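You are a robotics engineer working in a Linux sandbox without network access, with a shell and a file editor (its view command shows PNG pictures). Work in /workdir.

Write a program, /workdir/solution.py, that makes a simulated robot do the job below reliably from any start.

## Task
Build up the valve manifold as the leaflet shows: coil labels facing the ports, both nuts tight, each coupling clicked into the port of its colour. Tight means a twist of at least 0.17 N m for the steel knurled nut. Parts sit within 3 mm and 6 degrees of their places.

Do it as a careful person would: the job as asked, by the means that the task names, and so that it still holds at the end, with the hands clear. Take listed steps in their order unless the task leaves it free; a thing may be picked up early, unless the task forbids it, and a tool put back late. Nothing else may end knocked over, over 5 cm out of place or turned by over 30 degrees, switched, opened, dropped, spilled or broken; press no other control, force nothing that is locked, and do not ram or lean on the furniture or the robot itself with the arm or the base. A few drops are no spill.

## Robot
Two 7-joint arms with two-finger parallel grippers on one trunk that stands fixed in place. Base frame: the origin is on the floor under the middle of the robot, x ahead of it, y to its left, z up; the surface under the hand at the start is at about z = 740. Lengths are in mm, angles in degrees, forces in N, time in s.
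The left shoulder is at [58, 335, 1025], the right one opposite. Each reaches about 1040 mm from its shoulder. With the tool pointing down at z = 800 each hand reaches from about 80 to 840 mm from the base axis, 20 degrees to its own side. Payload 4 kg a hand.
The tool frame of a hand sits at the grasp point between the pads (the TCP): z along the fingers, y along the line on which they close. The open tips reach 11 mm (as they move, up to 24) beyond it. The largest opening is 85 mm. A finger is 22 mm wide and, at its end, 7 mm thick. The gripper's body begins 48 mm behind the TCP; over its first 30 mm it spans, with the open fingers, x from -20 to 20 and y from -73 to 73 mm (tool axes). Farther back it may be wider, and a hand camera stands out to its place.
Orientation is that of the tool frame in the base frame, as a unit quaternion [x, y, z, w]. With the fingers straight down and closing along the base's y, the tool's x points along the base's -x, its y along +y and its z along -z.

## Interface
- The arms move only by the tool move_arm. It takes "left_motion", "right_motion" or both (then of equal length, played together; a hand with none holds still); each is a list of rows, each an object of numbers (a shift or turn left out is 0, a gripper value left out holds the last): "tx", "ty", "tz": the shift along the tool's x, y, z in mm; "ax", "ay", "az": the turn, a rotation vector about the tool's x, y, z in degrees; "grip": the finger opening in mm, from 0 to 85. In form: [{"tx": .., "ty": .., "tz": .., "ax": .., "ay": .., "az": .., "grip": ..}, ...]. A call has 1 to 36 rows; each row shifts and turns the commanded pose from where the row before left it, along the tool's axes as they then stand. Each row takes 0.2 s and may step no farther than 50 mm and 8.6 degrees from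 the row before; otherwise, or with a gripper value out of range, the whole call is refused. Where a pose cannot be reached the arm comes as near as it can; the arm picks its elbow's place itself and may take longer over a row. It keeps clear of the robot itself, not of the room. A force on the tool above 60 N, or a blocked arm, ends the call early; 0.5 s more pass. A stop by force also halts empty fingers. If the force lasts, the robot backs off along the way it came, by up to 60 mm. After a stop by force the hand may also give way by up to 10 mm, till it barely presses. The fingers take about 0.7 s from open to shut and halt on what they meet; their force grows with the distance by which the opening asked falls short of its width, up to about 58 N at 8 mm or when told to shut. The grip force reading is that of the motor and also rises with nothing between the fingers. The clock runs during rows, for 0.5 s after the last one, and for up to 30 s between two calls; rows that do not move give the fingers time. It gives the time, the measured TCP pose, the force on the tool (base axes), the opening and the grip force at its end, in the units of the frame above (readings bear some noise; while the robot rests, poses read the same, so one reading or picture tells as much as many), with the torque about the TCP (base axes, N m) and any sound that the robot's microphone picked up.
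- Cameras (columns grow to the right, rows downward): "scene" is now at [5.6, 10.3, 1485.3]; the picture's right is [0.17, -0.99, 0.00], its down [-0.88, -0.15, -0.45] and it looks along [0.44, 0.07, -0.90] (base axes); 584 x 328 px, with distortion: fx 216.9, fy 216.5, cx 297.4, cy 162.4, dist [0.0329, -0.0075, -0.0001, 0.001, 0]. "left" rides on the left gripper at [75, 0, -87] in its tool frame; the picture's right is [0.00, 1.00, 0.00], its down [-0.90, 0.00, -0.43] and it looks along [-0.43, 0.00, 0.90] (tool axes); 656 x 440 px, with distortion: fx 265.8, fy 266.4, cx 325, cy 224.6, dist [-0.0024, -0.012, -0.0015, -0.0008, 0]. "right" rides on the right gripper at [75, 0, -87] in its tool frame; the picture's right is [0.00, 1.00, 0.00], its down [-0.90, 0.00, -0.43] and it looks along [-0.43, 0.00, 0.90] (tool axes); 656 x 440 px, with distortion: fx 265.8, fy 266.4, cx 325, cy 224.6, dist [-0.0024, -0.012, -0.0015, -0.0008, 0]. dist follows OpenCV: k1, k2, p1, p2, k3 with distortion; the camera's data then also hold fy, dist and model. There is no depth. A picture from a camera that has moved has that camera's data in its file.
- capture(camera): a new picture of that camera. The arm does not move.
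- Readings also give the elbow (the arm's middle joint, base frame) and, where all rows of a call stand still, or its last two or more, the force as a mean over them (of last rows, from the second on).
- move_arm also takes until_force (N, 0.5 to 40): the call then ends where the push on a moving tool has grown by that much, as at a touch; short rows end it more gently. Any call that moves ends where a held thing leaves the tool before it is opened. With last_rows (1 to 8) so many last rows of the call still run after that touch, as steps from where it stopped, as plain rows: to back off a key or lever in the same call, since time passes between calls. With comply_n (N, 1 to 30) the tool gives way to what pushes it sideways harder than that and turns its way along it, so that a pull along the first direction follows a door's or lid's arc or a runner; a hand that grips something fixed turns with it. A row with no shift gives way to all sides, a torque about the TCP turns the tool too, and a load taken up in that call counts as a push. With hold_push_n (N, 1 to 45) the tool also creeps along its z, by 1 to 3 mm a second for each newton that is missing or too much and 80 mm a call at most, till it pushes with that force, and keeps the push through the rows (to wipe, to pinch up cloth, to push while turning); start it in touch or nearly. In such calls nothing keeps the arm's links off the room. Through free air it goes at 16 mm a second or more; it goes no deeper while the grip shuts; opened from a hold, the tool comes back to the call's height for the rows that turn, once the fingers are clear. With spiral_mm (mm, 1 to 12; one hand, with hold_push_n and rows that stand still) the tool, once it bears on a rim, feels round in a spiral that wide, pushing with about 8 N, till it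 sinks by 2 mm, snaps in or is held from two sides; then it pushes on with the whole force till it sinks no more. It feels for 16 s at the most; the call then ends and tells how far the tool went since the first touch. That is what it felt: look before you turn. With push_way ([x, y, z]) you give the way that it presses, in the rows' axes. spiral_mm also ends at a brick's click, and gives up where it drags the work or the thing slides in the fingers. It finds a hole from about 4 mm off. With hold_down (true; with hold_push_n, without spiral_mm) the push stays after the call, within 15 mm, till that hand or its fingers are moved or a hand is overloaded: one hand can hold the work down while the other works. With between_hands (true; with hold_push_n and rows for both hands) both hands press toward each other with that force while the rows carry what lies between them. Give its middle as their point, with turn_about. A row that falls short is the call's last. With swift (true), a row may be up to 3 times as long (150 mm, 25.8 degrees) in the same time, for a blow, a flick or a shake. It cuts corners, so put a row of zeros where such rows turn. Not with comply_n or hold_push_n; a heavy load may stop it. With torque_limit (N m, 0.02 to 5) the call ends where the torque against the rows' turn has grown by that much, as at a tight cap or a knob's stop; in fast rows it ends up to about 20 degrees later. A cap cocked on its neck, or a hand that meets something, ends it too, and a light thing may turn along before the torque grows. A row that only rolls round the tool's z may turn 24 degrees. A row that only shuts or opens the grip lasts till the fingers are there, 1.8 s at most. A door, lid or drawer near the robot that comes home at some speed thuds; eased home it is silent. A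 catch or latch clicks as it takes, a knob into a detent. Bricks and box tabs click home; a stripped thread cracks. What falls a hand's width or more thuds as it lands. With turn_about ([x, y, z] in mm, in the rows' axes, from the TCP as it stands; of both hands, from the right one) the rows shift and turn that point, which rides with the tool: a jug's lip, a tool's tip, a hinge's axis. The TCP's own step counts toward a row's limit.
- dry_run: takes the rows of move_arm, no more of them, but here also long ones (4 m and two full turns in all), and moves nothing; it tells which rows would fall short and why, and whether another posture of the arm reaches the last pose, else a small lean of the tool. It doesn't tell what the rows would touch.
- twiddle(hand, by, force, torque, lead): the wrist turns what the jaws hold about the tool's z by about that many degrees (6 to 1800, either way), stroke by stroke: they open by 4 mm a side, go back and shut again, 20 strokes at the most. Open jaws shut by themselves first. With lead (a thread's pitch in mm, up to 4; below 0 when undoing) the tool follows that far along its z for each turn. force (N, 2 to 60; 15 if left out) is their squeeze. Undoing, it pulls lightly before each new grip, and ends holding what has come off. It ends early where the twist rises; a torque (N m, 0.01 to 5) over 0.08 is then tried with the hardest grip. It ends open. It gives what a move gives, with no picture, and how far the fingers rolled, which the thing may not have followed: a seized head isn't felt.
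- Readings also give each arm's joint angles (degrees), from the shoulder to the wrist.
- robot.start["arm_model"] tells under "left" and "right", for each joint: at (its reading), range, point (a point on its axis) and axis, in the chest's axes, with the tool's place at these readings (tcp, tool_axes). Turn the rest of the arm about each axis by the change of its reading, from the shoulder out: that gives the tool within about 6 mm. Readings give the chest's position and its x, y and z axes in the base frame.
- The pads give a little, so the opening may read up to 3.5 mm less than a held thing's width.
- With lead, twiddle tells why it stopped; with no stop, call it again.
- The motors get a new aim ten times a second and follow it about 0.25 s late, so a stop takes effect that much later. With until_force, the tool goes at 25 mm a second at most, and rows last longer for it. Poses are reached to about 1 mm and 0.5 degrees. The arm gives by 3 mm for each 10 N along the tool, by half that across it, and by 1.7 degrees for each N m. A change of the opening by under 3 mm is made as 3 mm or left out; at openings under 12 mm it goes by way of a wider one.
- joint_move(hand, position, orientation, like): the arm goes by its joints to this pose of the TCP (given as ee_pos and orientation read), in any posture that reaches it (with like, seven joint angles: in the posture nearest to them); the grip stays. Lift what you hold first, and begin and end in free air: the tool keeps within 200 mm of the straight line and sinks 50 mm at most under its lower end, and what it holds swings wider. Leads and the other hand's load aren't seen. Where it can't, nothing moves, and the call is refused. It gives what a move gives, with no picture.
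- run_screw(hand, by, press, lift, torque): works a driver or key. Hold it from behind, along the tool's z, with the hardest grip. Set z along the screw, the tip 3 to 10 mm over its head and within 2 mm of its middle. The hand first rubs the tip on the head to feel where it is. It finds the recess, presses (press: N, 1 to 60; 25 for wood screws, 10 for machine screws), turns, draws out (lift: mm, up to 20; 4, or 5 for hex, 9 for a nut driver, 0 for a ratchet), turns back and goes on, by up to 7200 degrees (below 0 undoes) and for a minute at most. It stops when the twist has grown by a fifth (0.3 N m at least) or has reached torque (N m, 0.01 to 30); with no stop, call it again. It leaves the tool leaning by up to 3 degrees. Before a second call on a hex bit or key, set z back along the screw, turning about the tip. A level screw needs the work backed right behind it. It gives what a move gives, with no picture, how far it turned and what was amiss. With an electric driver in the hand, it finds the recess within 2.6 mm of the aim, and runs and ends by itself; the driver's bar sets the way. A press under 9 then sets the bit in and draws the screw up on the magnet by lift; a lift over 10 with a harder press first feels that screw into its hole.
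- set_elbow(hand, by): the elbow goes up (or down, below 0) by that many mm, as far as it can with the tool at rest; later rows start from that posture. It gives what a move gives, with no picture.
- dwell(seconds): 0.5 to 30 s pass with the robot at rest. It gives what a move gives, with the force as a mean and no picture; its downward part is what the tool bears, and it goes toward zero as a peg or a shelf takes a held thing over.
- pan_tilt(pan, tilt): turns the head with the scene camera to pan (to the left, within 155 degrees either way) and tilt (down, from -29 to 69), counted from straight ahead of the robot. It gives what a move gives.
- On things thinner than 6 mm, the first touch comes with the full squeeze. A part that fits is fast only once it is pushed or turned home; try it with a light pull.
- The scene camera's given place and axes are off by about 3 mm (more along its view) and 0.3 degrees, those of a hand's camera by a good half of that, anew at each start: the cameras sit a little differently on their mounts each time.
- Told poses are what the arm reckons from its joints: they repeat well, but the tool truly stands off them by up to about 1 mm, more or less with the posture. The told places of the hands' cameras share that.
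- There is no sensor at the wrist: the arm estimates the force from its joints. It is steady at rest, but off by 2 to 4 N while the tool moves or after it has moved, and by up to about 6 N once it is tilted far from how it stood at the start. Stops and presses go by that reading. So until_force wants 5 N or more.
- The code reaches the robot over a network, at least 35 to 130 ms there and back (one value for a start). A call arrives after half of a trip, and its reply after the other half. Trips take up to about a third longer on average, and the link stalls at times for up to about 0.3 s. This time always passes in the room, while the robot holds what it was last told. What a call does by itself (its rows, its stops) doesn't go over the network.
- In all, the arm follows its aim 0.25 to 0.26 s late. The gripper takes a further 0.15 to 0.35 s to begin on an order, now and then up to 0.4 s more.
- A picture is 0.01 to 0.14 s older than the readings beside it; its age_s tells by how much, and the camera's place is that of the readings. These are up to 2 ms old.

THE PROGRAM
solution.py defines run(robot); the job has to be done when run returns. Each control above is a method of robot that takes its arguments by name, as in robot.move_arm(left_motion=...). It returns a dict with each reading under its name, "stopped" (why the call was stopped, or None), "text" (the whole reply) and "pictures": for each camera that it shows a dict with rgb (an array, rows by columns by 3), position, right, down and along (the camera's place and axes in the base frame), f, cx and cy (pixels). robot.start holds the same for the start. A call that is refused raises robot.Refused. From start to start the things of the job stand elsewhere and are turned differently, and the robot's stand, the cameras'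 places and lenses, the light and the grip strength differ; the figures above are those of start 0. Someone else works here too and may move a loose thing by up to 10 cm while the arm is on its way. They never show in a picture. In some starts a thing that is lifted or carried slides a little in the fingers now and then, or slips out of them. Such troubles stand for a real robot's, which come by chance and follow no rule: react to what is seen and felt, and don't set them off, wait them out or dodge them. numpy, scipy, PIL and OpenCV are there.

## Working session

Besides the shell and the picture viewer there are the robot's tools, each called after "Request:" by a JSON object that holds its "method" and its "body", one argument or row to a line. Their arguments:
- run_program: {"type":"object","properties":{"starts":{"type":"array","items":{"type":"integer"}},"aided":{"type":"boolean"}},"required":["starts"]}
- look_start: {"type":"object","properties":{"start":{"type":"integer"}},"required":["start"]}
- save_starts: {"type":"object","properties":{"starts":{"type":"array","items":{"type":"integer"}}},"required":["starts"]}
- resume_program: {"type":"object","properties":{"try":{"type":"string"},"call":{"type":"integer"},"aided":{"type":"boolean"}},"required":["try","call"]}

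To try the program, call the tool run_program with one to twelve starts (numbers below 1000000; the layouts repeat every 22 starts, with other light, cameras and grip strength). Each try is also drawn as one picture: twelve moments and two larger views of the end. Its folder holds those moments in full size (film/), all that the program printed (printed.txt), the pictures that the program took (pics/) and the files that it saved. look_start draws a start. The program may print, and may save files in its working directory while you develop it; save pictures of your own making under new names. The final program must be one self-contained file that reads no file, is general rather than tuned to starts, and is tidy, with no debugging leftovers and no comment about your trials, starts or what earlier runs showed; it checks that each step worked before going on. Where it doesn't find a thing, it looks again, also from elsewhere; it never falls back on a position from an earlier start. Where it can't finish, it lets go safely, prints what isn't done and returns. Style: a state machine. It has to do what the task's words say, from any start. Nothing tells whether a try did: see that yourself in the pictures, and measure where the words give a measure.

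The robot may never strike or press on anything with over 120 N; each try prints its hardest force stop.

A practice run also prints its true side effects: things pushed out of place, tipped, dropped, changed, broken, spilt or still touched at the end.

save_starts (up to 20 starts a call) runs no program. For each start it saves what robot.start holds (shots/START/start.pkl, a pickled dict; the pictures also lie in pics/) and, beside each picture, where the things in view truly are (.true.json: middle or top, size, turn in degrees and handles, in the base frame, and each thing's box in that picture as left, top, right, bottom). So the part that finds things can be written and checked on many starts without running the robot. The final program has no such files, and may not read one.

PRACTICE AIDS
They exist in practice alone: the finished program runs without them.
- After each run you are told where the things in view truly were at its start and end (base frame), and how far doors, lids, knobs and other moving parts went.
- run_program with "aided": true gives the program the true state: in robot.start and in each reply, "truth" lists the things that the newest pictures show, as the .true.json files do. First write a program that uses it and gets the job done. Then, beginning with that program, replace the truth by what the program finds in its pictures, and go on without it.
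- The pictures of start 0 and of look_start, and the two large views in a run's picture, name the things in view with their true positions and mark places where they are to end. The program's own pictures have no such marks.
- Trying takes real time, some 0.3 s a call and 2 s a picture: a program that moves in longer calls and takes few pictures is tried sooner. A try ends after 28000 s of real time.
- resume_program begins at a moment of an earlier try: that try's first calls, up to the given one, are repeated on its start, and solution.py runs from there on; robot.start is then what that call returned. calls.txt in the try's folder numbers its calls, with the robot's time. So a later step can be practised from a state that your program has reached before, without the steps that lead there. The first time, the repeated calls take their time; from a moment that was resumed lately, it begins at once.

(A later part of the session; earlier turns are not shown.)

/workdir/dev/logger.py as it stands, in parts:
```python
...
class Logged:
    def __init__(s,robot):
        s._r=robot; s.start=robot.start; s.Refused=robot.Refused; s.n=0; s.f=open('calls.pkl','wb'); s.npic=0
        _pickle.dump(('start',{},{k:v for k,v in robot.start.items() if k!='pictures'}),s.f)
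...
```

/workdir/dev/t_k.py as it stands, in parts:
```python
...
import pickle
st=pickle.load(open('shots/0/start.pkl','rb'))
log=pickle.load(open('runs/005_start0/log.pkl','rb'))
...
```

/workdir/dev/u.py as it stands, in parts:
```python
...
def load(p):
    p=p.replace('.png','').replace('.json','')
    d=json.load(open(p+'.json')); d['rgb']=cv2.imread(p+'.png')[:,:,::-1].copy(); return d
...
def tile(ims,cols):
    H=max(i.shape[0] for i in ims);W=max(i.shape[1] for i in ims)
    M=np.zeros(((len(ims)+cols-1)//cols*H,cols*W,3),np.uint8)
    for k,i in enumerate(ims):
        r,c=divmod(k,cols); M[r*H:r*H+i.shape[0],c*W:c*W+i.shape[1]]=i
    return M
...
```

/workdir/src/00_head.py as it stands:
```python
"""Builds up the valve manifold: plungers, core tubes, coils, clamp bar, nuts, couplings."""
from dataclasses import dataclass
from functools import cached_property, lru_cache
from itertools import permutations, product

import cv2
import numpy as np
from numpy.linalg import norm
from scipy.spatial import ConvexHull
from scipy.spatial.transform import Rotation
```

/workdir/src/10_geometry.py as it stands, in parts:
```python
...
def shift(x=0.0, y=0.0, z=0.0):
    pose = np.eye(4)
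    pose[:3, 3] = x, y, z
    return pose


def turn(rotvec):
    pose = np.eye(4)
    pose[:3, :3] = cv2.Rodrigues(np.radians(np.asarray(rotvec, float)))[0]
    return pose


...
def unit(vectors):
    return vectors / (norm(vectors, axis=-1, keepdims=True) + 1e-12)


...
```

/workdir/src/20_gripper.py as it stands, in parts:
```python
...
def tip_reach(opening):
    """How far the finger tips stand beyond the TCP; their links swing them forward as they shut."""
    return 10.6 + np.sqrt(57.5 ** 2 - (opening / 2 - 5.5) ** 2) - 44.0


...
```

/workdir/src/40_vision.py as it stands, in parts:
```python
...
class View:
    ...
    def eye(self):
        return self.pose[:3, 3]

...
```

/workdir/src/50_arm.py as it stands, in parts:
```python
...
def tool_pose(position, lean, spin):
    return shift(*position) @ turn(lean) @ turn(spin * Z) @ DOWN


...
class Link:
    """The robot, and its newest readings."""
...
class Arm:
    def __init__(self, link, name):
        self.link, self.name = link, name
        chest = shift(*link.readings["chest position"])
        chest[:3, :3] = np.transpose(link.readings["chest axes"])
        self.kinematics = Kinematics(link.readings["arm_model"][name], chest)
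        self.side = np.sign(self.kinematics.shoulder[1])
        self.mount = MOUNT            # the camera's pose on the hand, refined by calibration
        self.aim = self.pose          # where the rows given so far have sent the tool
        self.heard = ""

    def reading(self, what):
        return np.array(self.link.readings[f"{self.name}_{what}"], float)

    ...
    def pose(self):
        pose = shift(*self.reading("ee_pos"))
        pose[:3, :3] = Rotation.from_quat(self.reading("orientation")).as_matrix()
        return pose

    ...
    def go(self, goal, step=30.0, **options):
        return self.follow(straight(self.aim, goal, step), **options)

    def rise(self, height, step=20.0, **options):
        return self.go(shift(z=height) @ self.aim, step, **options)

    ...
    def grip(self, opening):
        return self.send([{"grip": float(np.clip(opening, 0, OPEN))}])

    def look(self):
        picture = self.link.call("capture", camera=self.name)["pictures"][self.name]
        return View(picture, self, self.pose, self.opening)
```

```bash
cd /workdir; cat dev/x1.py; cat dev/t_m.py dev/t_p.py; ls runs/004_start0/pics | head -80; ls shots/0 shots/0/pics; cat shots/0/pics/*right.true.json | head -80
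```

```text
class A:
    def __init__(s,r,h): s.r=r;s.h=h;s.L=r.start;s.aim=s.pose
    @property
    def pose(s):
        T=shift(*s.L[s.h+'_ee_pos']); T[:3,:3]=Rotation.from_quat(s.L[s.h+'_orientation']).as_matrix(); return T
    def rows(s,rows,**k):
        s.L=s.r.move_arm(**{s.h+'_motion':rows},**k)
        if s.L['stopped'] or 'hold_push_n' in k or 'comply_n' in k: s.aim=s.pose
        return s.L
    def go(s,T,step=45,grip=None,rest=0,**k):
        d,a=gap(s.aim,T); n=int(max(1,np.ceil(d/step),np.ceil(a/8.3))); rv=rotvec(inverse(s.aim)@T)/n; dp=(T[:3,3]-s.aim[:3,3])/n; R=s.aim; rows=[]
        for i in range(n):
            rows.append(dict(zip(('tx','ty','tz','ax','ay','az'),np.r_[dp@R[:3,:3],rv].tolist()))); R=R@turn(rv)
        if grip is not None: rows[0]['grip']=grip
        rows+=[dict(tx=0)]*rest; s.aim=T
        for i in range(0,len(rows),36):
            if s.rows(rows[i:i+36],**k)['stopped']: break
        return s.L
    def grip(s,g): return s.rows([dict(grip=g)])
    def snap(s): return s.r.capture(camera=s.h)
    def up(s,z=890): T=s.aim.copy(); T[2,3]=z; s.go(T,step=25)
    def over(s,T,z=890,**k): T=T.copy(); T[2,3]=z; s.go(T,**k)
def tool(x,y,tipz,yaw=0,w=10): return shift(x,y,tipz+tip_reach(w))@turn(yaw*Z)@DOWN
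def pick(a,T,w,g=0):
    a.over(T,grip=w+14); a.go(shift(z=12)@T,step=25); a.go(T,step=5); a.snap(); a.grip(g); a.snap(); a.up()
def put(a,T,w,above,force=10,**k):
    a.over(T); a.go(shift(z=above)@T,step=20,rest=2); a.snap(); print('  want',T[:3,3].round(1)); a.go(shift(z=-5)@T,step=2,until_force=force,**k); a.rows([dict(tx=0)]*3); a.snap(); a.grip(w+8); a.snap(); a.up()
MX,MY=617.1,-110.1
from core import *
V,c=old_views('runs/005_start0'); names=[n for n in V if int(n[:3])<=92]; views=[V[n] for n in names]
dims=dict(pitch=54,port=-44,ro=11.9,ri=6.6,rp=5.1,rs=12.4,rh=5.4,zh=-5,stud=98,hx=46,cx=-22,hy=115,ztop=58,zhex=34.5,rstud=3)
@lru_cache(None)
def shape(*v):
    D=type('D',(),dict(zip(dims,v)))
    s=Shape(2.5).post(3,(-28,0),(D.cx,0),(D.hx-3,D.hy-3),rims=(1,))
    for y in (-D.pitch,0,D.pitch):
        s.circle(D.ro,0,(D.port,y)).circle(D.ri,0,(D.port,y)).circle(D.rp,0,(D.port,y)).circle(D.rs,0,(0,y))
    for y in (-D.stud,D.stud): s.post(5.4,(0,D.zhex),(0,y)).post(D.rstud,(D.zhex,D.ztop),(0,y),rims=(1,),bevel=.3)
    return s
nd=len(dims)
def told(v):
    T=shift(*v.d['position']); T[:3,:3]=np.array([v.d['right'],v.d['down'],v.d['along']]).T; return T
for mode in 'BAF':
    def model(x):
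        B=[Body(shape(*x[12:12+nd]),shift(617,-110,768)@twist(x[:6]))]
        if mode=='B': return B,[told(v)@twist(x[6:12]) for v in views]
        if mode=='A': return B,[v.tool@MOUNT@twist(x[6:12]) for v in views]
        return B,[shift(*x[12+nd+6*k:][:3])@v.tool@turn(x[12+nd+6*k:][3:6])@MOUNT@twist(x[6:12]) for k,v in enumerate(views)]
    x0=[0]*6+[3.2,-1,-.5,-.2,0,0]+list(dims.values()); sig=[5]*3+[1]*3+[5]*3+[2]*3+[2]*nd
    if mode=='F': x0=list(x)+[0]*6*len(views); sig+=[.3,.3,.3,.05,.05,.05]*len(views)
    x,e=dimfit(model,x0,views,sig,(5,3,2,2) if mode!='F' else (2,2))
    print(mode,x[:6]+[617,-110,768,0,0,0],x[6:12],dict(zip(dims,x[12:12+nd].round(2).tolist())))
print(x[12+nd:].reshape(-1,6).std(0)); print((MOUNT@twist(x[6:12]))[:3,3])
B,_=model(x)

import pickle; pickle.dump({n:V[n].pose for n in names},open('/tmp/poses.pkl','wb')); print(x[6:12].tolist())
def R(n,z):
    v=V[n]; d=dict(v.d); P=v.pose; d.update(position=P[:3,3],right=P[:3,0],down=P[:3,1],along=P[:3,2])
    return u.rect(d,apply(B[0].pose,[0,0,z]),[0,1,0],[1,0,0],(-70,70),(-15,15),12,2)
cv2.imwrite('view/a.png',u.tile([R('080_right',z) for z in (0,-5,-13)],1))
from core import *
V,c=old_views('runs/005_start0'); W,c2=old_views('runs/004_start0')
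M=MOUNT@twist([2.971,-0.028,-2.2,-0.187,0.018,-0.139]); c['right'].mount=M; c2['right'].mount=M
views=[V[n] for n in V if int(n[:3])<=108]+[W[n] for n in W if 'right' in n and int(n[:3])>=28]
P=[v.pose for v in views]
ims=[]
def go(name,pose,dims,mk,maxd=300):
    vs=[v for v in views if norm(v.eye-pose[:3,3])<maxd and v.unhidden(pose[None,:3,3],())[0]]; PP=[v.tool@M for v in vs]
    sh=lru_cache(None)(lambda *v: mk(type('D',(),dict(zip(dims,v)))))
    model=lambda x:([Body(sh(*x[3:]),shift(x[0],x[1])@pose@turn(x[2]*Z))],PP)
    x,e=dimfit(model,[0,0,0]+list(dims.values()),vs,[3,3,1]+[1]*len(dims),(3,3,2,2),False)
    print(name,len(vs),x[:3],dict(zip(dims,x[3:].round(2).tolist())))
    vs.sort(key=lambda v:norm(v.eye-pose[:3,3]))
    for v in vs[:3]+vs[-2:]: ims.append(draw(v,model(x)[0],360,gamma=.7))
go('tube',shift(472,33,740),dict(r=7.2,rf=10.7,hf=5,h=50),lambda D:Shape().post(D.rf,(0,D.hf),bevel=.3).post(D.r,(D.hf,D.h),bevel=.6,rims=(1,)))
go('nut',shift(479,-28,740),dict(r=12,h=17,z=6,rh=3.2,rc=7),lambda D:Shape().post(D.r,(D.z,D.h),bevel=.3).post(D.rc,(0,D.z),rims=(-1,)).circle(D.rh,D.h))
go('plunger',shift(519,-90,740),dict(r=5,h=36,b=.5),lambda D:Shape().post(D.r,(0,D.h),bevel=D.b))
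go('coil',shift(421,-99,740)@turn(101*Z)@shift(0,-6.5),dict(a=16,b=18,r=4,h=36,rh=7.6,cw=10,cd=22,z0=8,z1=28),lambda D:Shape().post(D.r,(0,D.h),half=(D.a-D.r,D.b-D.r),bevel=.3).circle(D.rh,D.h).post(1,(D.z0,D.z1),(0,D.cd-3),(D.cw-1,2)))
def bar(D):
    s=Shape().post(D.r,(0,D.h),half=(D.a-D.r,D.b-D.r),bevel=.3)
    for x in (-D.p,0,D.p): s.circle(D.rh,D.h,(x,0))
    for x in (-D.q,D.q): s.circle(D.rs,D.h,(x,0))
    return s
go('bar',shift(736,-33,740)@turn(-91*Z),dict(a=110,b=13,r=4,h=12,p=54,q=98,rh=8.5,rs=4),bar)
def holder(D):
    s=Shape().post(D.r,(0,D.h),half=(D.a-D.r,D.b-D.r),bevel=.3)
    for x in (-D.p,0,D.p): s.circle(D.rh,D.h,(x,D.q)).circle(D.rs,D.h,(x,-D.q))
    return s
go('holder',shift(555,145,740)@turn(-90*Z),dict(a=72,b=40,r=6,h=18,p=48,q=21,rh=5.5,rs=5.5),holder)
cv2.imwrite('view/a.png',u.tile(ims,5)[:, :])
000_left.json
000_left.png
000_right.json
000_right.png
000_scene.json
000_scene.png
003_right.json
003_right.png
006_right.json
006_right.png
008_right.json
008_right.png
010_right.json
010_right.png
013_right.json
013_right.png
015_right.json
015_right.png
017_right.json
017_right.png
019_right.json
019_right.png
022_right.json
022_right.png
024_right.json
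024_right.png
028_right.json
028_right.png
030_right.json
030_right.png
034_right.json
034_right.png
036_right.json
036_right.png
039_right.json
039_right.png
041_right.json
041_right.png
043_left.json
043_left.png
046_left.json
046_left.png
shots/0:
pics
start.pkl

shots/0/pics:
000_left.json
000_left.png
000_left.true.json
000_right.json
000_right.png
000_right.true.json
000_scene.json
000_scene.png
000_scene.true.json
{"time_s": 0.0, "things": [{"name": "valve plunger", "centre": [488.0, -152.0, 758.0], "size": [10.0, 10.0, 36.0], "yaw": 24.0, "tilt": 0, "foot_top_z": [740.0, 776.0], "box": [349, 137, 359, 148]}, {"name": "brass core tube", "centre": [417.0, 117.0, 765.0], "size": [22.0, 21.0, 50.0], "yaw": 82.0, "tilt": 0, "foot_top_z": [740.0, 790.0], "box": [547, 78, 593, 97]}, {"name": "black solenoid coil", "centre": [652.0, -322.0, 758.0], "size": [32.0, 49.0, 36.0], "yaw": -7.0, "tilt": 0, "foot_top_z": [740.0, 776.0], "box": [227, 232, 261, 261]}, {"name": "valve plunger", "centre": [625.0, 49.0, 758.0], "size": [10.0, 10.0, 36.0], "yaw": 47.0, "tilt": 0, "foot_top_z": [740.0, 776.0], "box": [467, 225, 485, 240]}, {"name": "brass core tube", "centre": [427.0, 0.0, 765.0], "size": [22.0, 21.0, 50.0], "yaw": 38.0, "tilt": 0, "foot_top_z": [740.0, 790.0], "box": [460, 84, 494, 103]}, {"name": "black solenoid coil", "centre": [458.0, -354.0, 758.0], "size": [32.0, 49.0, 36.0], "yaw": 10.0, "tilt": 0, "foot_top_z": [740.0, 776.0], "box": [174, 105, 222, 136]}, {"name": "valve plunger", "centre": [519.0, -90.0, 758.0], "size": [10.0, 10.0, 36.0], "yaw": -125.0, "tilt": 0, "foot_top_z": [740.0, 776.0], "box": [390, 159, 403, 172]}, {"name": "brass core tube", "centre": [472.0, 33.0, 765.0], "size": [22.0, 21.0, 50.0], "yaw": 2.0, "tilt": 0, "foot_top_z": [740.0, 790.0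], "box": [476, 121, 511, 139]}, {"name": "black solenoid coil", "centre": [421.0, -99.0, 758.0], "size": [32.0, 49.0, 36.0], "yaw": 101.0, "tilt": 0, "foot_top_z": [740.0, 776.0], "box": [383, 65, 416, 112]}, {"name": "red clamp bar", "centre": [736.0, -33.0, 746.0], "size": [220.0, 26.0, 12.0], "yaw": -91.0, "tilt": 0, "foot_top_z": [740.0, 752.0], "box": [352, 275, 475, 292]}, {"name": "blue outlet coupling", "centre": [675.0, 199.0, 748.0], "size": [16.0, 16.0, 45.0], "yaw": 142.0, "tilt": 90, "foot_top_z": [740.0, 756.0], "box": [539, 245, 565, 265]}, {"name": "red outlet coupling", "centre": [624.0, 133.0, 748.0], "size": [16.0, 16.0, 45.0], "yaw": -93.0, "tilt": 90, "foot_top_z": [740.0, 756.0], "box": [509, 223, 538, 234]}, {"name": "green outlet coupling", "centre": [464.0, 305.0, 748.0], "size": [16.0, 16.0, 45.0], "yaw": -61.0, "tilt": 90, "foot_top_z": [740.0, 756.0], "box": [652, 119, 676, 139]}, {"name": "steel knurled nut", "centre": [479.0, -28.0, 748.0], "size": [24.0, 24.0, 17.0], "yaw": 47.0, "tilt": 0, "foot_top_z": [740.0, 757.0], "box": [433, 126, 453, 146]}, {"name": "steel knurled nut", "centre": [631.0, -475.0, 748.0], "size": [24.0, 24.0, 17.0], "yaw": 13.0, "tilt": 0, "foot_top_z": [740.0, 757.0], "box": [141, 225, 160, 241]}, {"name": "valve parts holder", "centre": [555.0, 145.0, 749.0], "size": [144.0, 80.0, 18.0], "yaw": -90.0, "tilt": 0, "foot_top_z": [740.0, 758.0], "box": [490, 160, 606, 215]}]}
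```

View /workdir/start0/pics/000_right.png

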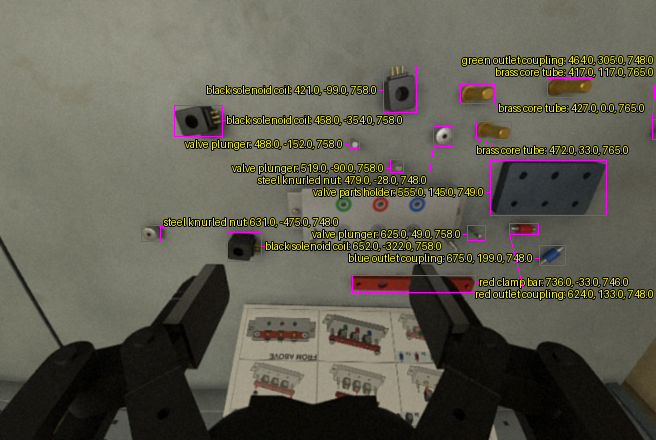

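View /workdir/start0/pics/000_scene.png

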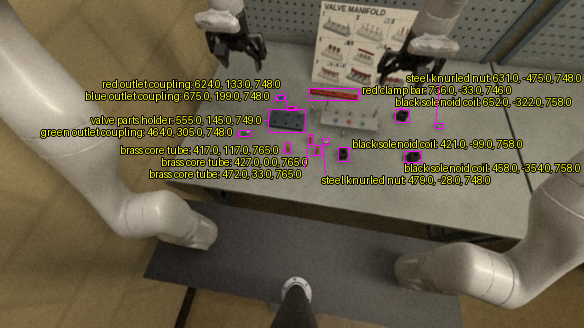

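```bash
cd /workdir; cat > dev/x2.py <<'EOF'
def run(robot):
    r=Logged(robot); link=Link(r); L=Arm(link,'left'); R=Arm(link,'right')
    R.go(tool_pose((250,-560,1000),np.zeros(3),-60),45)
    def part(c,yaw):
        a=np.array([np.cos(np.radians(yaw)),np.sin(np.radians(yaw)),0]); P=np.eye(4); P[:3,2]=-a; P[:3,0]=Z; P[:3,1]=np.cross(P[:3,2],P[:3,0]); P[:3,3]=np.array(c)+22.5*a; return P
    # part frame: z from stem end to barb, x up at pick
    G=np.eye(4); G[:3,2]=unit(-Z-X); G[:3,0]=unit(X-Z); G[:3,1]=np.cross(G[:3,2],G[:3,0]); G[:3,3]=np.array([1.0,0,21.5])-G[:3,2]*tip_reach(16)
    T=part((624,133,748),-93)@G
    L.go(tool_pose((560,200,950),np.zeros(3),87),45,grip=34)
    L.go(shift(z=100)@T,30,rest=2); L.look()
    L.go(shift(z=10)@T,20); L.go(T,4,rest=2); L.look(); L.grip(0); L.look(); L.rise(130,rest=1); L.look()
    az=150
    P=shift(573.1,-110.1,770)@turn(az*Z)
    L.go(tool_pose((520,50,950),np.zeros(3),20),45)
    L.go(shift(z=90)@P@G,30); L.go(shift(z=6)@P@G,20,rest=2); L.look(); print('want',(P@G)[:3,3])
    L.go(shift(z=-16)@P@G,2,until_force=10); r.dwell(seconds=.5); L.look()
    L.go(shift(z=-22)@P@G,1.5,until_force=40); r.dwell(seconds=.5); L.look()
    L.rise(4,1,until_force=6); r.dwell(seconds=.5); L.look()
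    L.grip(30); L.look(); L.go(L.aim@shift(z=-40),10,rest=1); L.look(); L.rise(60)
EOF
cat src/00_head.py src/10_geometry.py src/20_gripper.py src/40_vision.py src/50_arm.py dev/logger.py dev/x2.py > solution.py
```

```text
(no output)
```

Request:
{"method": "run_program", "body": {
  "starts": [0],
  "aided": true
}}

```text
start 0: the program ran to its end; ended at 37 s after 29 calls; force stops 0; side effects: none; picture: runs/008_start0/film.png
truly, at the start (base frame, mm): valve plunger middle [488.0, -152.0, 758.0], turned 24.0 degrees; brass core tube middle [417.0, 117.0, 765.0], turned 82.0 degrees; black solenoid coil middle [652.0, -322.0, 758.0], turned -7.0 degrees; valve plunger middle [625.0, 49.0, 758.0], turned 47.0 degrees; brass core tube middle [427.0, 0.0, 765.0], turned 38.0 degrees; black solenoid coil middle [458.0, -354.0, 758.0], turned 10.0 degrees; valve plunger middle [519.0, -90.0, 758.0], turned -125.0 degrees; brass core tube middle [472.0, 33.0, 765.0], turned 2.0 degrees; black solenoid coil middle [421.0, -99.0, 758.0], turned 101.0 degrees; red clamp bar middle [736.0, -33.0, 746.0], turned -91.0 degrees; blue outlet coupling middle [675.0, 199.0, 748.0], turned 142.0 degrees; red outlet coupling middle [624.0, 133.0, 748.0], turned -93.0 degrees; green outlet coupling middle [464.0, 305.0, 748.0], turned -61.0 degrees; steel knurled nut middle [479.0, -28.0, 748.0], turned 47.0 degrees; steel knurled nut middle [631.0, -475.0, 748.0], turned 13.0 degrees; valve parts holder middle [555.0, 145.0, 749.0], turned -90.0 degrees
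truly, at the end (base frame, mm): valve plunger middle [488.0, -152.0, 758.0], turned 24.0 degrees; brass core tube middle [417.0, 117.0, 765.0], turned 82.0 degrees; black solenoid coil middle [652.0, -322.0, 758.0], turned -7.0 degrees; valve plunger middle [625.0, 49.0, 758.0], turned 47.0 degrees; brass core tube middle [427.0, 0.0, 765.0], turned 38.0 degrees; black solenoid coil middle [458.0, -354.0, 758.0], turned 10.0 degrees; valve plunger middle [519.0, -90.0, 758.0], turned -125.0 degrees; brass core tube middle [472.0, 33.0, 765.0], turned 2.0 degrees; black solenoid coil middle [421.0, -99.0, 758.0], turned 101.0 degrees; red clamp bar middle [736.0, -33.0, 746.0], turned -91.0 degrees; red outlet coupling middle [574.0, -111.0, 786.0], turned 150.0 degrees; green outlet coupling middle [464.0, 305.0, 748.0], turned -61.0 degrees; steel knurled nut middle [479.0, -28.0, 748.0], turned 47.0 degrees; steel knurled nut middle [631.0, -475.0, 748.0], turned 13.0 degrees; valve parts holder middle [554.0, 145.0, 749.0], turned -90.0 degrees; manifold leaflet middle [888.0, -138.0, 873.0], turned -92.0 degrees
6.0 g=57.5 j=[-24,70,-40,76,-10,47,105] rt=1.0
   #9 capture left pic2
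   #10 t=14.9  l {8} p=[624.4,148.9,896.0] yaw=87.2 tilt=44.9 F=[0.5,1.0,-1.4] T=[-0.36,0.15,-0.29] o=16.0 g=57.7 j=[-25,58,-43,75,-12,57,97] rt=1.6
   #11 capture left pic3
   #12 t=17.5  l {10} p=[519.4,49.7,949.0] yaw=19.9 tilt=0.2 F=[-0.5,-2.1,-0.7] T=[0.19,-0.01,0.1] o=16.0 g=58.0 j=[11,41,-39,74,25,74,110] rt=2.2
   #13 t=20.6  l {9} p=[557.4,-101.2,897.3] yaw=-30.1 tilt=45.1 F=[-0.1,-0.9,-1.0] T=[-0.03,-0.18,0.02] o=16.0 g=57.7 j=[37,38,-13,105,111,19,61] rt=2.5
   #14 t=22.5  l {7} p=[557.1,-101.2,813.7] yaw=-30.1 tilt=45.1 F=[-0.9,0.0,0.8] T=[0.02,-0.06,0.15] o=16.0 g=57.8 j=[32,49,-22,107,131,31,45] rt=1.4
   #15 capture left pic4
want [ 557.50909575 -101.09858723  808.50282553]
   #16 t=25.1  l {11,until_force: 10} p=[558.0,-100.8,803.3] yaw=-30.2 tilt=45.1 F=[1.5,-3.0,0.8] T=[0.18,-0.07,0.22] o=16.0 g=57.2 j=[32,50,-21,107,134,31,43] rt=2.0 stopped in row 10 (left hand): the force on the tool changed by as much as was asked; the commanded pose now lies on the row's line, as far along as the tool got
   #17 t=26.2 dwell r {seconds: 0.5} p=[251.7,-559.1,999.7] yaw=-60.1 tilt=0.2 F=[-0.1,-0.2,-1.0] T=[0.27,-0.06,-0.02] o=85.2 g=0.1 j=[-66,3,-16,113,1,65,169] rt=0.8
   #18 capture left pic5
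   #19 t=29.2  l {12,until_force: 40} p=[558.9,-101.5,801.5] yaw=-30.1 tilt=46.1 F=[-4.3,3.2,18.7] T=[0.11,-0.2,0.23] o=16.0 g=57.7 j=[32,51,-21,107,135,33,42] rt=2.3
   #20 t=30.2 dwell r {seconds: 0.5} p=[251.2,-559.0,1000.0] yaw=-60.1 tilt=0.2 F=[-0.2,-0.2,-1.1] T=[0.28,-0.07,-0.03] o=85.2 g=0.0 j=[-66,3,-16,113,1,65,169] rt=1.0
   #21 capture left pic6
   #22 t=31.6  l {4,until_force: 6} p=[559.0,-101.6,801.5] yaw=-30.1 tilt=46.0 F=[-1.4,1.7,14.0] T=[0.06,-0.25,0.2] o=16.0 g=57.5 j=[32,51,-21,107,135,33,42] rt=1.2
   #23 t=32.7 dwell r {seconds: 0.5} p=[251.4,-559.0,999.9] yaw=-60.1 tilt=0.2 F=[-0.2,-0.2,-1.1] T=[0.28,-0.06,-0.02] o=85.2 g=0.1 j=[-66,3,-16,113,1,65,169] rt=0.8
   #24 capture left pic7
   #25 t=34.3  l {1} p=[558.9,-101.7,801.5] yaw=-30.1 tilt=46.1 F=[0.4,-1.4,0.2] T=[0.03,-0.07,0.05] o=29.9 g=0.1 j=[32,51,-21,107,135,33,42] rt=1.2
   #26 capture left pic8
   #27 t=36.1  l {6} p=[532.6,-86.8,819.2] yaw=-30.1 tilt=45.0 F=[-0.3,-0.9,0.6] T=[0.0,0.04,0.04] o=29.9 g=0.0 j=[32,47,-22,112,133,33,42] rt=1.0
   #28 capture left pic9
   #29 t=37.4  l {3} p=[532.1,-87.3,879.4] yaw=-30.2 tilt=45.0 F=[0.2,0.9,-0.2] T=[-0.21,-0.11,-0.15] o=29.9 g=0.0 j=[35,38,-18,111,120,25,52] rt=0.7
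```

```bash
cd /workdir; cat dev/mont.py; head -12 runs/008_start0/printed.txt | cut -c1-250; ls runs/008_start0/pics runs/008_start0; python3 - <<'EOF'
import sys; sys.path.insert(0,'dev')
import u,glob,cv2
f=[p for p in sorted(glob.glob('runs/008_start0/pics/*.png')) if '000_' not in p]
cv2.imwrite('view/a.png',u.tile([cv2.imread(p) for p in f[1:]],3))
EOF
```

```text
import sys,cv2,numpy as np
out=sys.argv[1]; cols=int(sys.argv[2]); sc=float(sys.argv[3])
ims=[cv2.imread(p) for p in sys.argv[4:]]
ims=[cv2.resize(i,None,fx=sc,fy=sc,interpolation=cv2.INTER_CUBIC if sc>1 else cv2.INTER_AREA) for i in ims]
H=max(i.shape[0] for i in ims);W=max(i.shape[1] for i in ims)
rows=(len(ims)+cols-1)//cols
M=np.zeros((rows*H,cols*W,3),np.uint8)
for k,i in enumerate(ims):
    r,c=divmod(k,cols); M[r*H:r*H+i.shape[0],c*W:c*W+i.shape[1]]=i
    cv2.putText(M,sys.argv[4+k][-34:],(c*W+3,r*H+12),0,0.4,(0,255,255),1)
cv2.imwrite(out,M)
   #1 t=3.3  r {10} p=[251.6,-559.1,999.8] yaw=-60.1 tilt=0.2 F=[0.2,0.0,-1.5] T=[0.1,-0.09,0.04] o=85.2 g=0.0 j=[-66,3,-16,113,1,65,169] rt=1.8
   #2 t=6.0  l {11} p=[559.6,199.9,949.4] yaw=87.0 tilt=0.3 F=[-0.2,-1.1,-0.8] T=[0.0,0.01,0.01] o=34.0 g=0.0 j=[2,35,-21,79,13,69,68] rt=1.5
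   #3 t=8.2  l {8} p=[624.4,149.0,865.7] yaw=86.8 tilt=44.9 F=[0.6,-2.5,1.0] T=[0.26,0.23,-0.14] o=34.0 g=0.0 j=[-24,60,-42,76,-12,55,100] rt=1.3
   #4 capture left pic0
   #5 t=9.8  l {5} p=[624.4,148.5,775.6] yaw=87.1 tilt=45.0 F=[0.9,-1.4,-0.1] T=[-0.03,0.21,-0.24] o=34.0 g=0.1 j=[-24,69,-41,76,-10,48,104] rt=1.0
   #6 t=11.3  l {5} p=[625.1,148.8,766.4] yaw=87.2 tilt=45.0 F=[3.0,0.3,1.6] T=[-0.13,0.09,-0.07] o=33.7 g=0.0 j=[-24,70,-40,76,-10,47,104] rt=1.1
   #7 capture left pic1
   #8 t=12.7  l {1} p=[624.5,148.9,765.7] yaw=87.2 tilt=45.0 F=[0.0,0.8,1.4] T=[-0.13,0.02,0.01] o=16.0 g=57.5 j=[-24,70,-40,76,-10,47,105] rt=1.0
   #9 capture left pic2
   #10 t=14.9  l {8} p=[624.4,148.9,896.0] yaw=87.2 tilt=44.9 F=[0.5,1.0,-1.4] T=[-0.36,0.15,-0.29] o=16.0 g=57.7 j=[-25,58,-43,75,-12,57,97] rt=1.6
   #11 capture left pic3
   #12 t=17.5  l {10} p=[519.4,49.7,949.0] yaw=19.9 tilt=0.2 F=[-0.5,-2.1,-0.7] T=[0.19,-0.01,0.1] o=16.0 g=58.0 j=[11,41,-39,74,25,74,110] rt=2.2
runs/008_start0:
calls.pkl
calls.txt
film
film.png
pics
printed.txt
solution.py

runs/008_start0/pics:
000_left.json
000_left.png
000_right.json
000_right.png
000_scene.json
000_scene.png
005_left.json
005_left.png
009_left.json
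009_left.png
011_left.json
011_left.png
013_left.json
013_left.png
018_left.json
018_left.png
022_left.json
022_left.png
026_left.json
026_left.png
029_left.json
029_left.png
032_left.json
032_left.png
034_left.json
034_left.png
```

View /workdir/view/a.png

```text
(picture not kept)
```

```bash
cd /workdir; cat runs/008_start0/calls.txt | cut -c1-120 | sed -n 14,24p; cat >> dev/logger.py <<'EOF'
EOF
python3 - <<'EOF'
import pickle
s=pickle.load(open('shots/0/start.pkl','rb'))
open('dev/armmodel.py','w').write('\nDEV_ARM_MODEL='+repr(s['arm_model'])+'\n')
EOF
sed -i 's/s._r=robot; s.start=robot.start;/s._r=robot; s.start={"arm_model":DEV_ARM_MODEL,**robot.start}; s.truth=robot.start.get("truth");/' dev/logger.py
cat dev/armmodel.py dev/logger.py > /tmp/l.py; mv /tmp/l.py dev/logger.py; rm dev/armmodel.py
cat > dev/x2.py <<'EOF'
def run(robot):
    r=Logged(robot); link=Link(r); L=Arm(link,'left'); R=Arm(link,'right')
    for k in range(12):
        if L.rise(-4,1.5,until_force=40): break
        if L.reading('contact_force')[2]>45: break
    L.look()
    L.grip(30); L.look(); L.rise(50,5); L.go(L.aim@shift(z=-40),10,rest=1); L.look(); L.rise(60)
EOF
cat src/00_head.py src/10_geometry.py src/20_gripper.py src/40_vision.py src/50_arm.py dev/logger.py dev/x2.py > solution.py
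```

```text
14 22.5 s move_arm
15 22.6 s capture
16 25.1 s move_arm
17 26.2 s dwell
18 26.2 s capture
19 29.2 s move_arm
20 30.2 s dwell
21 30.3 s capture
22 31.6 s move_arm
23 32.7 s dwell
24 32.7 s capture
```

Request:
{"method": "resume_program", "body": {
  "try": "runs/008_start0",
  "call": 19,
  "aided": true
}}

```text
start 0: the program ran to its end; ended at 44 s after 14 calls; force stops 0; side effects: none; picture: runs/009_start0/film.png
truly, at the start (base frame, mm): valve plunger middle [488.0, -152.0, 758.0], turned 24.0 degrees; brass core tube middle [417.0, 117.0, 765.0], turned 82.0 degrees; black solenoid coil middle [652.0, -322.0, 758.0], turned -7.0 degrees; valve plunger middle [625.0, 49.0, 758.0], turned 47.0 degrees; brass core tube middle [427.0, 0.0, 765.0], turned 38.0 degrees; black solenoid coil middle [458.0, -354.0, 758.0], turned 10.0 degrees; valve plunger middle [519.0, -90.0, 758.0], turned -125.0 degrees; brass core tube middle [472.0, 33.0, 765.0], turned 2.0 degrees; black solenoid coil middle [421.0, -99.0, 758.0], turned 101.0 degrees; red clamp bar middle [736.0, -33.0, 746.0], turned -91.0 degrees; blue outlet coupling middle [675.0, 199.0, 748.0], turned 142.0 degrees; red outlet coupling middle [624.0, 133.0, 748.0], turned -93.0 degrees; green outlet coupling middle [464.0, 305.0, 748.0], turned -61.0 degrees; steel knurled nut middle [479.0, -28.0, 748.0], turned 47.0 degrees; steel knurled nut middle [631.0, -475.0, 748.0], turned 13.0 degrees; valve parts holder middle [555.0, 145.0, 749.0], turned -90.0 degrees
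truly, at the end (base frame, mm): valve plunger middle [488.0, -152.0, 758.0], turned 24.0 degrees; brass core tube middle [417.0, 117.0, 765.0], turned 82.0 degrees; black solenoid coil middle [652.0, -322.0, 758.0], turned -7.0 degrees; valve plunger middle [625.0, 49.0, 758.0], turned 47.0 degrees; brass core tube middle [427.0, 0.0, 765.0], turned 38.0 degrees; black solenoid coil middle [458.0, -354.0, 758.0], turned 10.0 degrees; valve plunger middle [519.0, -90.0, 758.0], turned -125.0 degrees; brass core tube middle [472.0, 33.0, 765.0], turned 2.0 degrees; black solenoid coil middle [421.0, -99.0, 758.0], turned 101.0 degrees; red clamp bar middle [736.0, -33.0, 746.0], turned -91.0 degrees; red outlet coupling middle [574.0, -111.0, 786.0], turned 148.0 degrees; green outlet coupling middle [464.0, 305.0, 748.0], turned -61.0 degrees; steel knurled nut middle [479.0, -28.0, 748.0], turned 47.0 degrees; steel knurled nut middle [631.0, -475.0, 748.0], turned 13.0 degrees; valve parts holder middle [554.0, 145.0, 749.0], turned -90.0 degrees; manifold leaflet middle [888.0, -138.0, 873.0], turned -92.0 degrees
   #1 t=30.3  l {3,until_force: 40} p=[558.9,-101.9,801.0] yaw=-29.9 tilt=46.6 F=[-4.6,4.6,23.4] T=[0.07,-0.29,0.22] o=16.0 g=57.5 j=[32,52,-22,107,136,34,41] rt=1.0
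   #2 t=31.5  l {3,until_force: 40} p=[559.1,-102.1,800.4] yaw=-29.8 tilt=46.9 F=[-5.9,6.0,29.5] T=[-0.03,-0.19,0.15] o=16.0 g=57.4 j=[32,52,-22,107,136,35,41] rt=1.0
   #3 t=32.6  l {3,until_force: 40} p=[559.3,-102.6,799.9] yaw=-29.8 tilt=47.2 F=[-6.7,6.9,33.4] T=[-0.01,-0.23,0.15] o=16.0 g=57.9 j=[32,52,-22,107,137,36,40] rt=1.0
   #4 t=33.7  l {3,until_force: 40} p=[560.2,-102.4,797.6] yaw=-29.7 tilt=47.6 F=[-5.9,7.8,35.0] T=[-0.13,-0.39,0.12] o=16.0 g=58.0 j=[32,53,-22,107,138,36,40] rt=1.0
   #5 t=34.9  l {3,until_force: 40} p=[561.0,-103.0,794.7] yaw=-29.8 tilt=47.7 F=[-6.5,6.7,34.5] T=[-0.1,-0.53,0.35] o=16.0 g=57.5 j=[32,53,-23,107,138,37,39] rt=1.0
   #6 t=36.0  l {3,until_force: 40} p=[561.0,-103.0,794.3] yaw=-29.7 tilt=47.9 F=[-7.0,7.5,39.2] T=[-0.12,-0.45,0.3] o=16.0 g=57.7 j=[31,53,-23,107,138,37,39] rt=1.2
   #7 t=37.2  l {3,until_force: 40} p=[560.9,-103.0,794.2] yaw=-29.7 tilt=47.9 F=[-9.0,9.3,45.4] T=[-0.07,-0.38,0.33] o=16.0 g=57.6 j=[31,54,-23,107,139,38,39] rt=1.1
   #8 capture left pic0
   #9 t=39.0  l {1} p=[561.2,-105.8,793.0] yaw=-29.6 tilt=48.0 F=[-5.7,4.0,42.9] T=[0.04,-0.21,0.22] o=29.9 g=8.0 j=[32,54,-22,107,138,37,39] rt=1.4
   #10 capture left pic1
   #11 t=41.4  l {10} p=[555.7,-102.6,794.1] yaw=-30.0 tilt=45.1 F=[-0.1,0.7,0.0] T=[-0.28,-0.05,-0.22] o=30.8 g=0.3 j=[32,52,-21,106,134,33,42] rt=1.5 stopped in row 7 (left hand): the held thing left the tool; the commanded pose is now the measured one
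   #12 t=43.0  l {5} p=[532.2,-87.6,822.3] yaw=-29.9 tilt=45.1 F=[0.7,-0.2,0.5] T=[0.03,0.0,0.12] o=30.8 g=0.1 j=[32,47,-22,112,132,33,42] rt=0.9
   #13 capture left pic2
   #14 t=44.2  l {3} p=[532.3,-88.2,883.0] yaw=-29.9 tilt=45.1 F=[0.9,-0.4,-1.0] T=[-0.12,-0.13,0.02] o=30.8 g=0.1 j=[35,38,-18,110,119,25,52] rt=0.6
```

```bash
cd /workdir; cat > dev/x2.py <<'EOF'
def run(robot):
    r=Logged(robot); link=Link(r); L=Arm(link,'left'); R=Arm(link,'right')
    L.rise(80); L.go(tool_pose((250,560,1000),np.zeros(3),60),45)
    T=tool_pose((573.1,-110.1,770-6.5+33+24),np.zeros(3),0)
    R.go(shift(z=100)@T,45,grip=16); R.go(shift(z=20)@T,20,rest=2); R.look()
    R.go(shift(z=2)@T,4,until_force=8); R.grip(0); R.look()
    for k in range(14):
        if R.rise(-2,1,until_force=40): break
        if R.reading('contact_force')[2]>48: break
    R.look()
    R.rise(R.pose[2,3]-R.aim[2,3],2);
    for k in range(3): R.rise(1,1,rest=2)
    R.grip(20); R.look(); R.rise(50,5,rest=1); R.look()
EOF
cat src/00_head.py src/10_geometry.py src/20_gripper.py src/40_vision.py src/50_arm.py dev/logger.py dev/x2.py > solution.py
```

```text
(no output)
```

Request:
{"method": "resume_program", "body": {
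  "try": "runs/008_start0",
  "call": 29,
  "aided": true
}}

```text
start 0: the program ran to its end; ended at 76 s after 31 calls; force stops 0; side effects: none; picture: runs/010_start0/film.png
truly, at the start (base frame, mm): valve plunger middle [488.0, -152.0, 758.0], turned 24.0 degrees; brass core tube middle [417.0, 117.0, 765.0], turned 82.0 degrees; black solenoid coil middle [652.0, -322.0, 758.0], turned -7.0 degrees; valve plunger middle [625.0, 49.0, 758.0], turned 47.0 degrees; brass core tube middle [427.0, 0.0, 765.0], turned 38.0 degrees; black solenoid coil middle [458.0, -354.0, 758.0], turned 10.0 degrees; valve plunger middle [519.0, -90.0, 758.0], turned -125.0 degrees; brass core tube middle [472.0, 33.0, 765.0], turned 2.0 degrees; black solenoid coil middle [421.0, -99.0, 758.0], turned 101.0 degrees; red clamp bar middle [736.0, -33.0, 746.0], turned -91.0 degrees; blue outlet coupling middle [675.0, 199.0, 748.0], turned 142.0 degrees; red outlet coupling middle [624.0, 133.0, 748.0], turned -93.0 degrees; green outlet coupling middle [464.0, 305.0, 748.0], turned -61.0 degrees; steel knurled nut middle [479.0, -28.0, 748.0], turned 47.0 degrees; steel knurled nut middle [631.0, -475.0, 748.0], turned 13.0 degrees; valve parts holder middle [555.0, 145.0, 749.0], turned -90.0 degrees
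truly, at the end (base frame, mm): valve plunger middle [488.0, -152.0, 758.0], turned 24.0 degrees; brass core tube middle [417.0, 117.0, 765.0], turned 82.0 degrees; black solenoid coil middle [652.0, -322.0, 758.0], turned -7.0 degrees; valve plunger middle [625.0, 49.0, 758.0], turned 47.0 degrees; brass core tube middle [427.0, 0.0, 765.0], turned 38.0 degrees; black solenoid coil middle [458.0, -354.0, 758.0], turned 10.0 degrees; valve plunger middle [519.0, -90.0, 758.0], turned -125.0 degrees; brass core tube middle [472.0, 33.0, 765.0], turned 2.0 degrees; black solenoid coil middle [421.0, -99.0, 758.0], turned 101.0 degrees; red clamp bar middle [736.0, -33.0, 746.0], turned -91.0 degrees; blue outlet coupling middle [675.0, 199.0, 748.0], turned 142.0 degrees; red outlet coupling middle [574.0, -110.0, 786.0], turned 149.0 degrees; green outlet coupling middle [464.0, 305.0, 748.0], turned -61.0 degrees; steel knurled nut middle [479.0, -28.0, 748.0], turned 47.0 degrees; steel knurled nut middle [631.0, -475.0, 748.0], turned 13.0 degrees; valve parts holder middle [554.0, 145.0, 749.0], turned -90.0 degrees
,-2.5,17.4] T=[-0.05,0.12,0.05] o=7.7 g=57.9 j=[5,51,-35,79,32,59,134] rt=0.9
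   #14 t=57.1  r {2,until_force: 40} p=[573.4,-109.2,822.1] yaw=-0.1 tilt=0.5 F=[-3.8,-1.7,18.7] T=[-0.19,0.04,0.08] o=7.7 g=57.4 j=[5,52,-35,79,32,59,134] rt=0.9
   #15 t=58.0  r {2,until_force: 40} p=[573.6,-108.9,822.0] yaw=-0.1 tilt=0.6 F=[-4.3,-1.1,21.4] T=[-0.2,-0.03,0.09] o=7.7 g=58.1 j=[5,51,-35,79,32,59,134] rt=0.9
   #16 t=59.0  r {2,until_force: 40} p=[573.7,-108.7,821.9] yaw=-0.1 tilt=0.6 F=[-5.3,-1.7,24.6] T=[-0.22,-0.01,0.08] o=7.7 g=57.7 j=[5,51,-35,79,32,59,134] rt=0.9
   #17 t=59.9  r {2,until_force: 40} p=[573.9,-108.8,822.1] yaw=-0.1 tilt=0.7 F=[-6.1,-2.2,27.7] T=[-0.24,0.01,0.08] o=7.7 g=57.0 j=[5,51,-35,79,32,59,134] rt=1.0
   #18 t=60.9  r {2,until_force: 40} p=[574.0,-108.7,822.1] yaw=-0.1 tilt=0.7 F=[-7.4,-1.8,31.1] T=[-0.25,0.03,0.08] o=7.7 g=57.3 j=[5,52,-35,79,32,59,134] rt=0.9
   #19 t=61.8  r {2,until_force: 40} p=[574.2,-108.6,822.0] yaw=-0.1 tilt=0.7 F=[-8.3,-2.4,34.4] T=[-0.28,0.07,0.08] o=7.7 g=57.5 j=[5,52,-35,79,32,59,134] rt=0.9
   #20 t=62.7  r {2,until_force: 40} p=[574.3,-108.6,822.0] yaw=-0.1 tilt=0.9 F=[-7.7,-2.4,36.9] T=[-0.3,0.08,0.08] o=7.7 g=57.8 j=[5,51,-35,79,32,58,134] rt=0.9
   #21 t=63.7  r {2,until_force: 40} p=[574.3,-108.5,821.9] yaw=-0.2 tilt=0.9 F=[-8.9,-3.1,40.5] T=[-0.33,0.09,0.06] o=7.7 g=57.9 j=[5,51,-35,79,32,58,133] rt=0.9
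   #22 t=64.6  r {2,until_force: 40} p=[574.3,-108.6,821.9] yaw=-0.2 tilt=1.0 F=[-10.1,-3.9,43.9] T=[-0.32,0.11,0.04] o=7.7 g=57.4 j=[5,51,-35,79,32,58,133] rt=0.9
   #23 capture right pic2
   #24 t=68.0  r {14} p=[573.0,-109.5,822.0] yaw=-0.1 tilt=0.4 F=[1.7,3.3,-0.9] T=[-0.05,-0.25,0.16] o=7.7 g=57.8 j=[5,52,-35,79,32,59,134] rt=3.1
   #25 t=69.2  r {3} p=[572.8,-109.6,822.1] yaw=-0.1 tilt=0.4 F=[2.1,3.3,-0.9] T=[-0.01,-0.25,0.16] o=7.7 g=57.3 j=[5,52,-35,79,32,59,134] rt=0.9
   #26 t=70.3  r {3} p=[572.3,-109.8,822.0] yaw=-0.1 tilt=0.3 F=[1.2,3.1,-2.6] T=[-0.01,-0.33,0.14] o=7.7 g=57.3 j=[5,52,-35,79,32,59,134] rt=0.9
   #27 t=71.5  r {3} p=[572.2,-109.9,822.1] yaw=-0.1 tilt=0.2 F=[0.8,3.3,-4.0] T=[-0.01,-0.29,0.15] o=7.7 g=57.2 j=[5,52,-35,79,32,59,134] rt=1.1
   #28 t=72.6  r {1} p=[572.4,-110.0,825.9] yaw=-0.0 tilt=0.2 F=[0.5,1.4,0.0] T=[-0.03,0.19,0.22] o=20.1 g=0.0 j=[5,51,-35,79,32,60,134] rt=0.8
   #29 capture right pic3
   #30 t=75.4  r {11} p=[572.8,-110.5,875.7] yaw=-0.1 tilt=0.1 F=[-0.6,1.2,0.1] T=[-0.13,-0.07,-0.1] o=20.1 g=0.0 j=[4,48,-37,76,29,66,136] rt=1.3
   #31 capture right pic4
```

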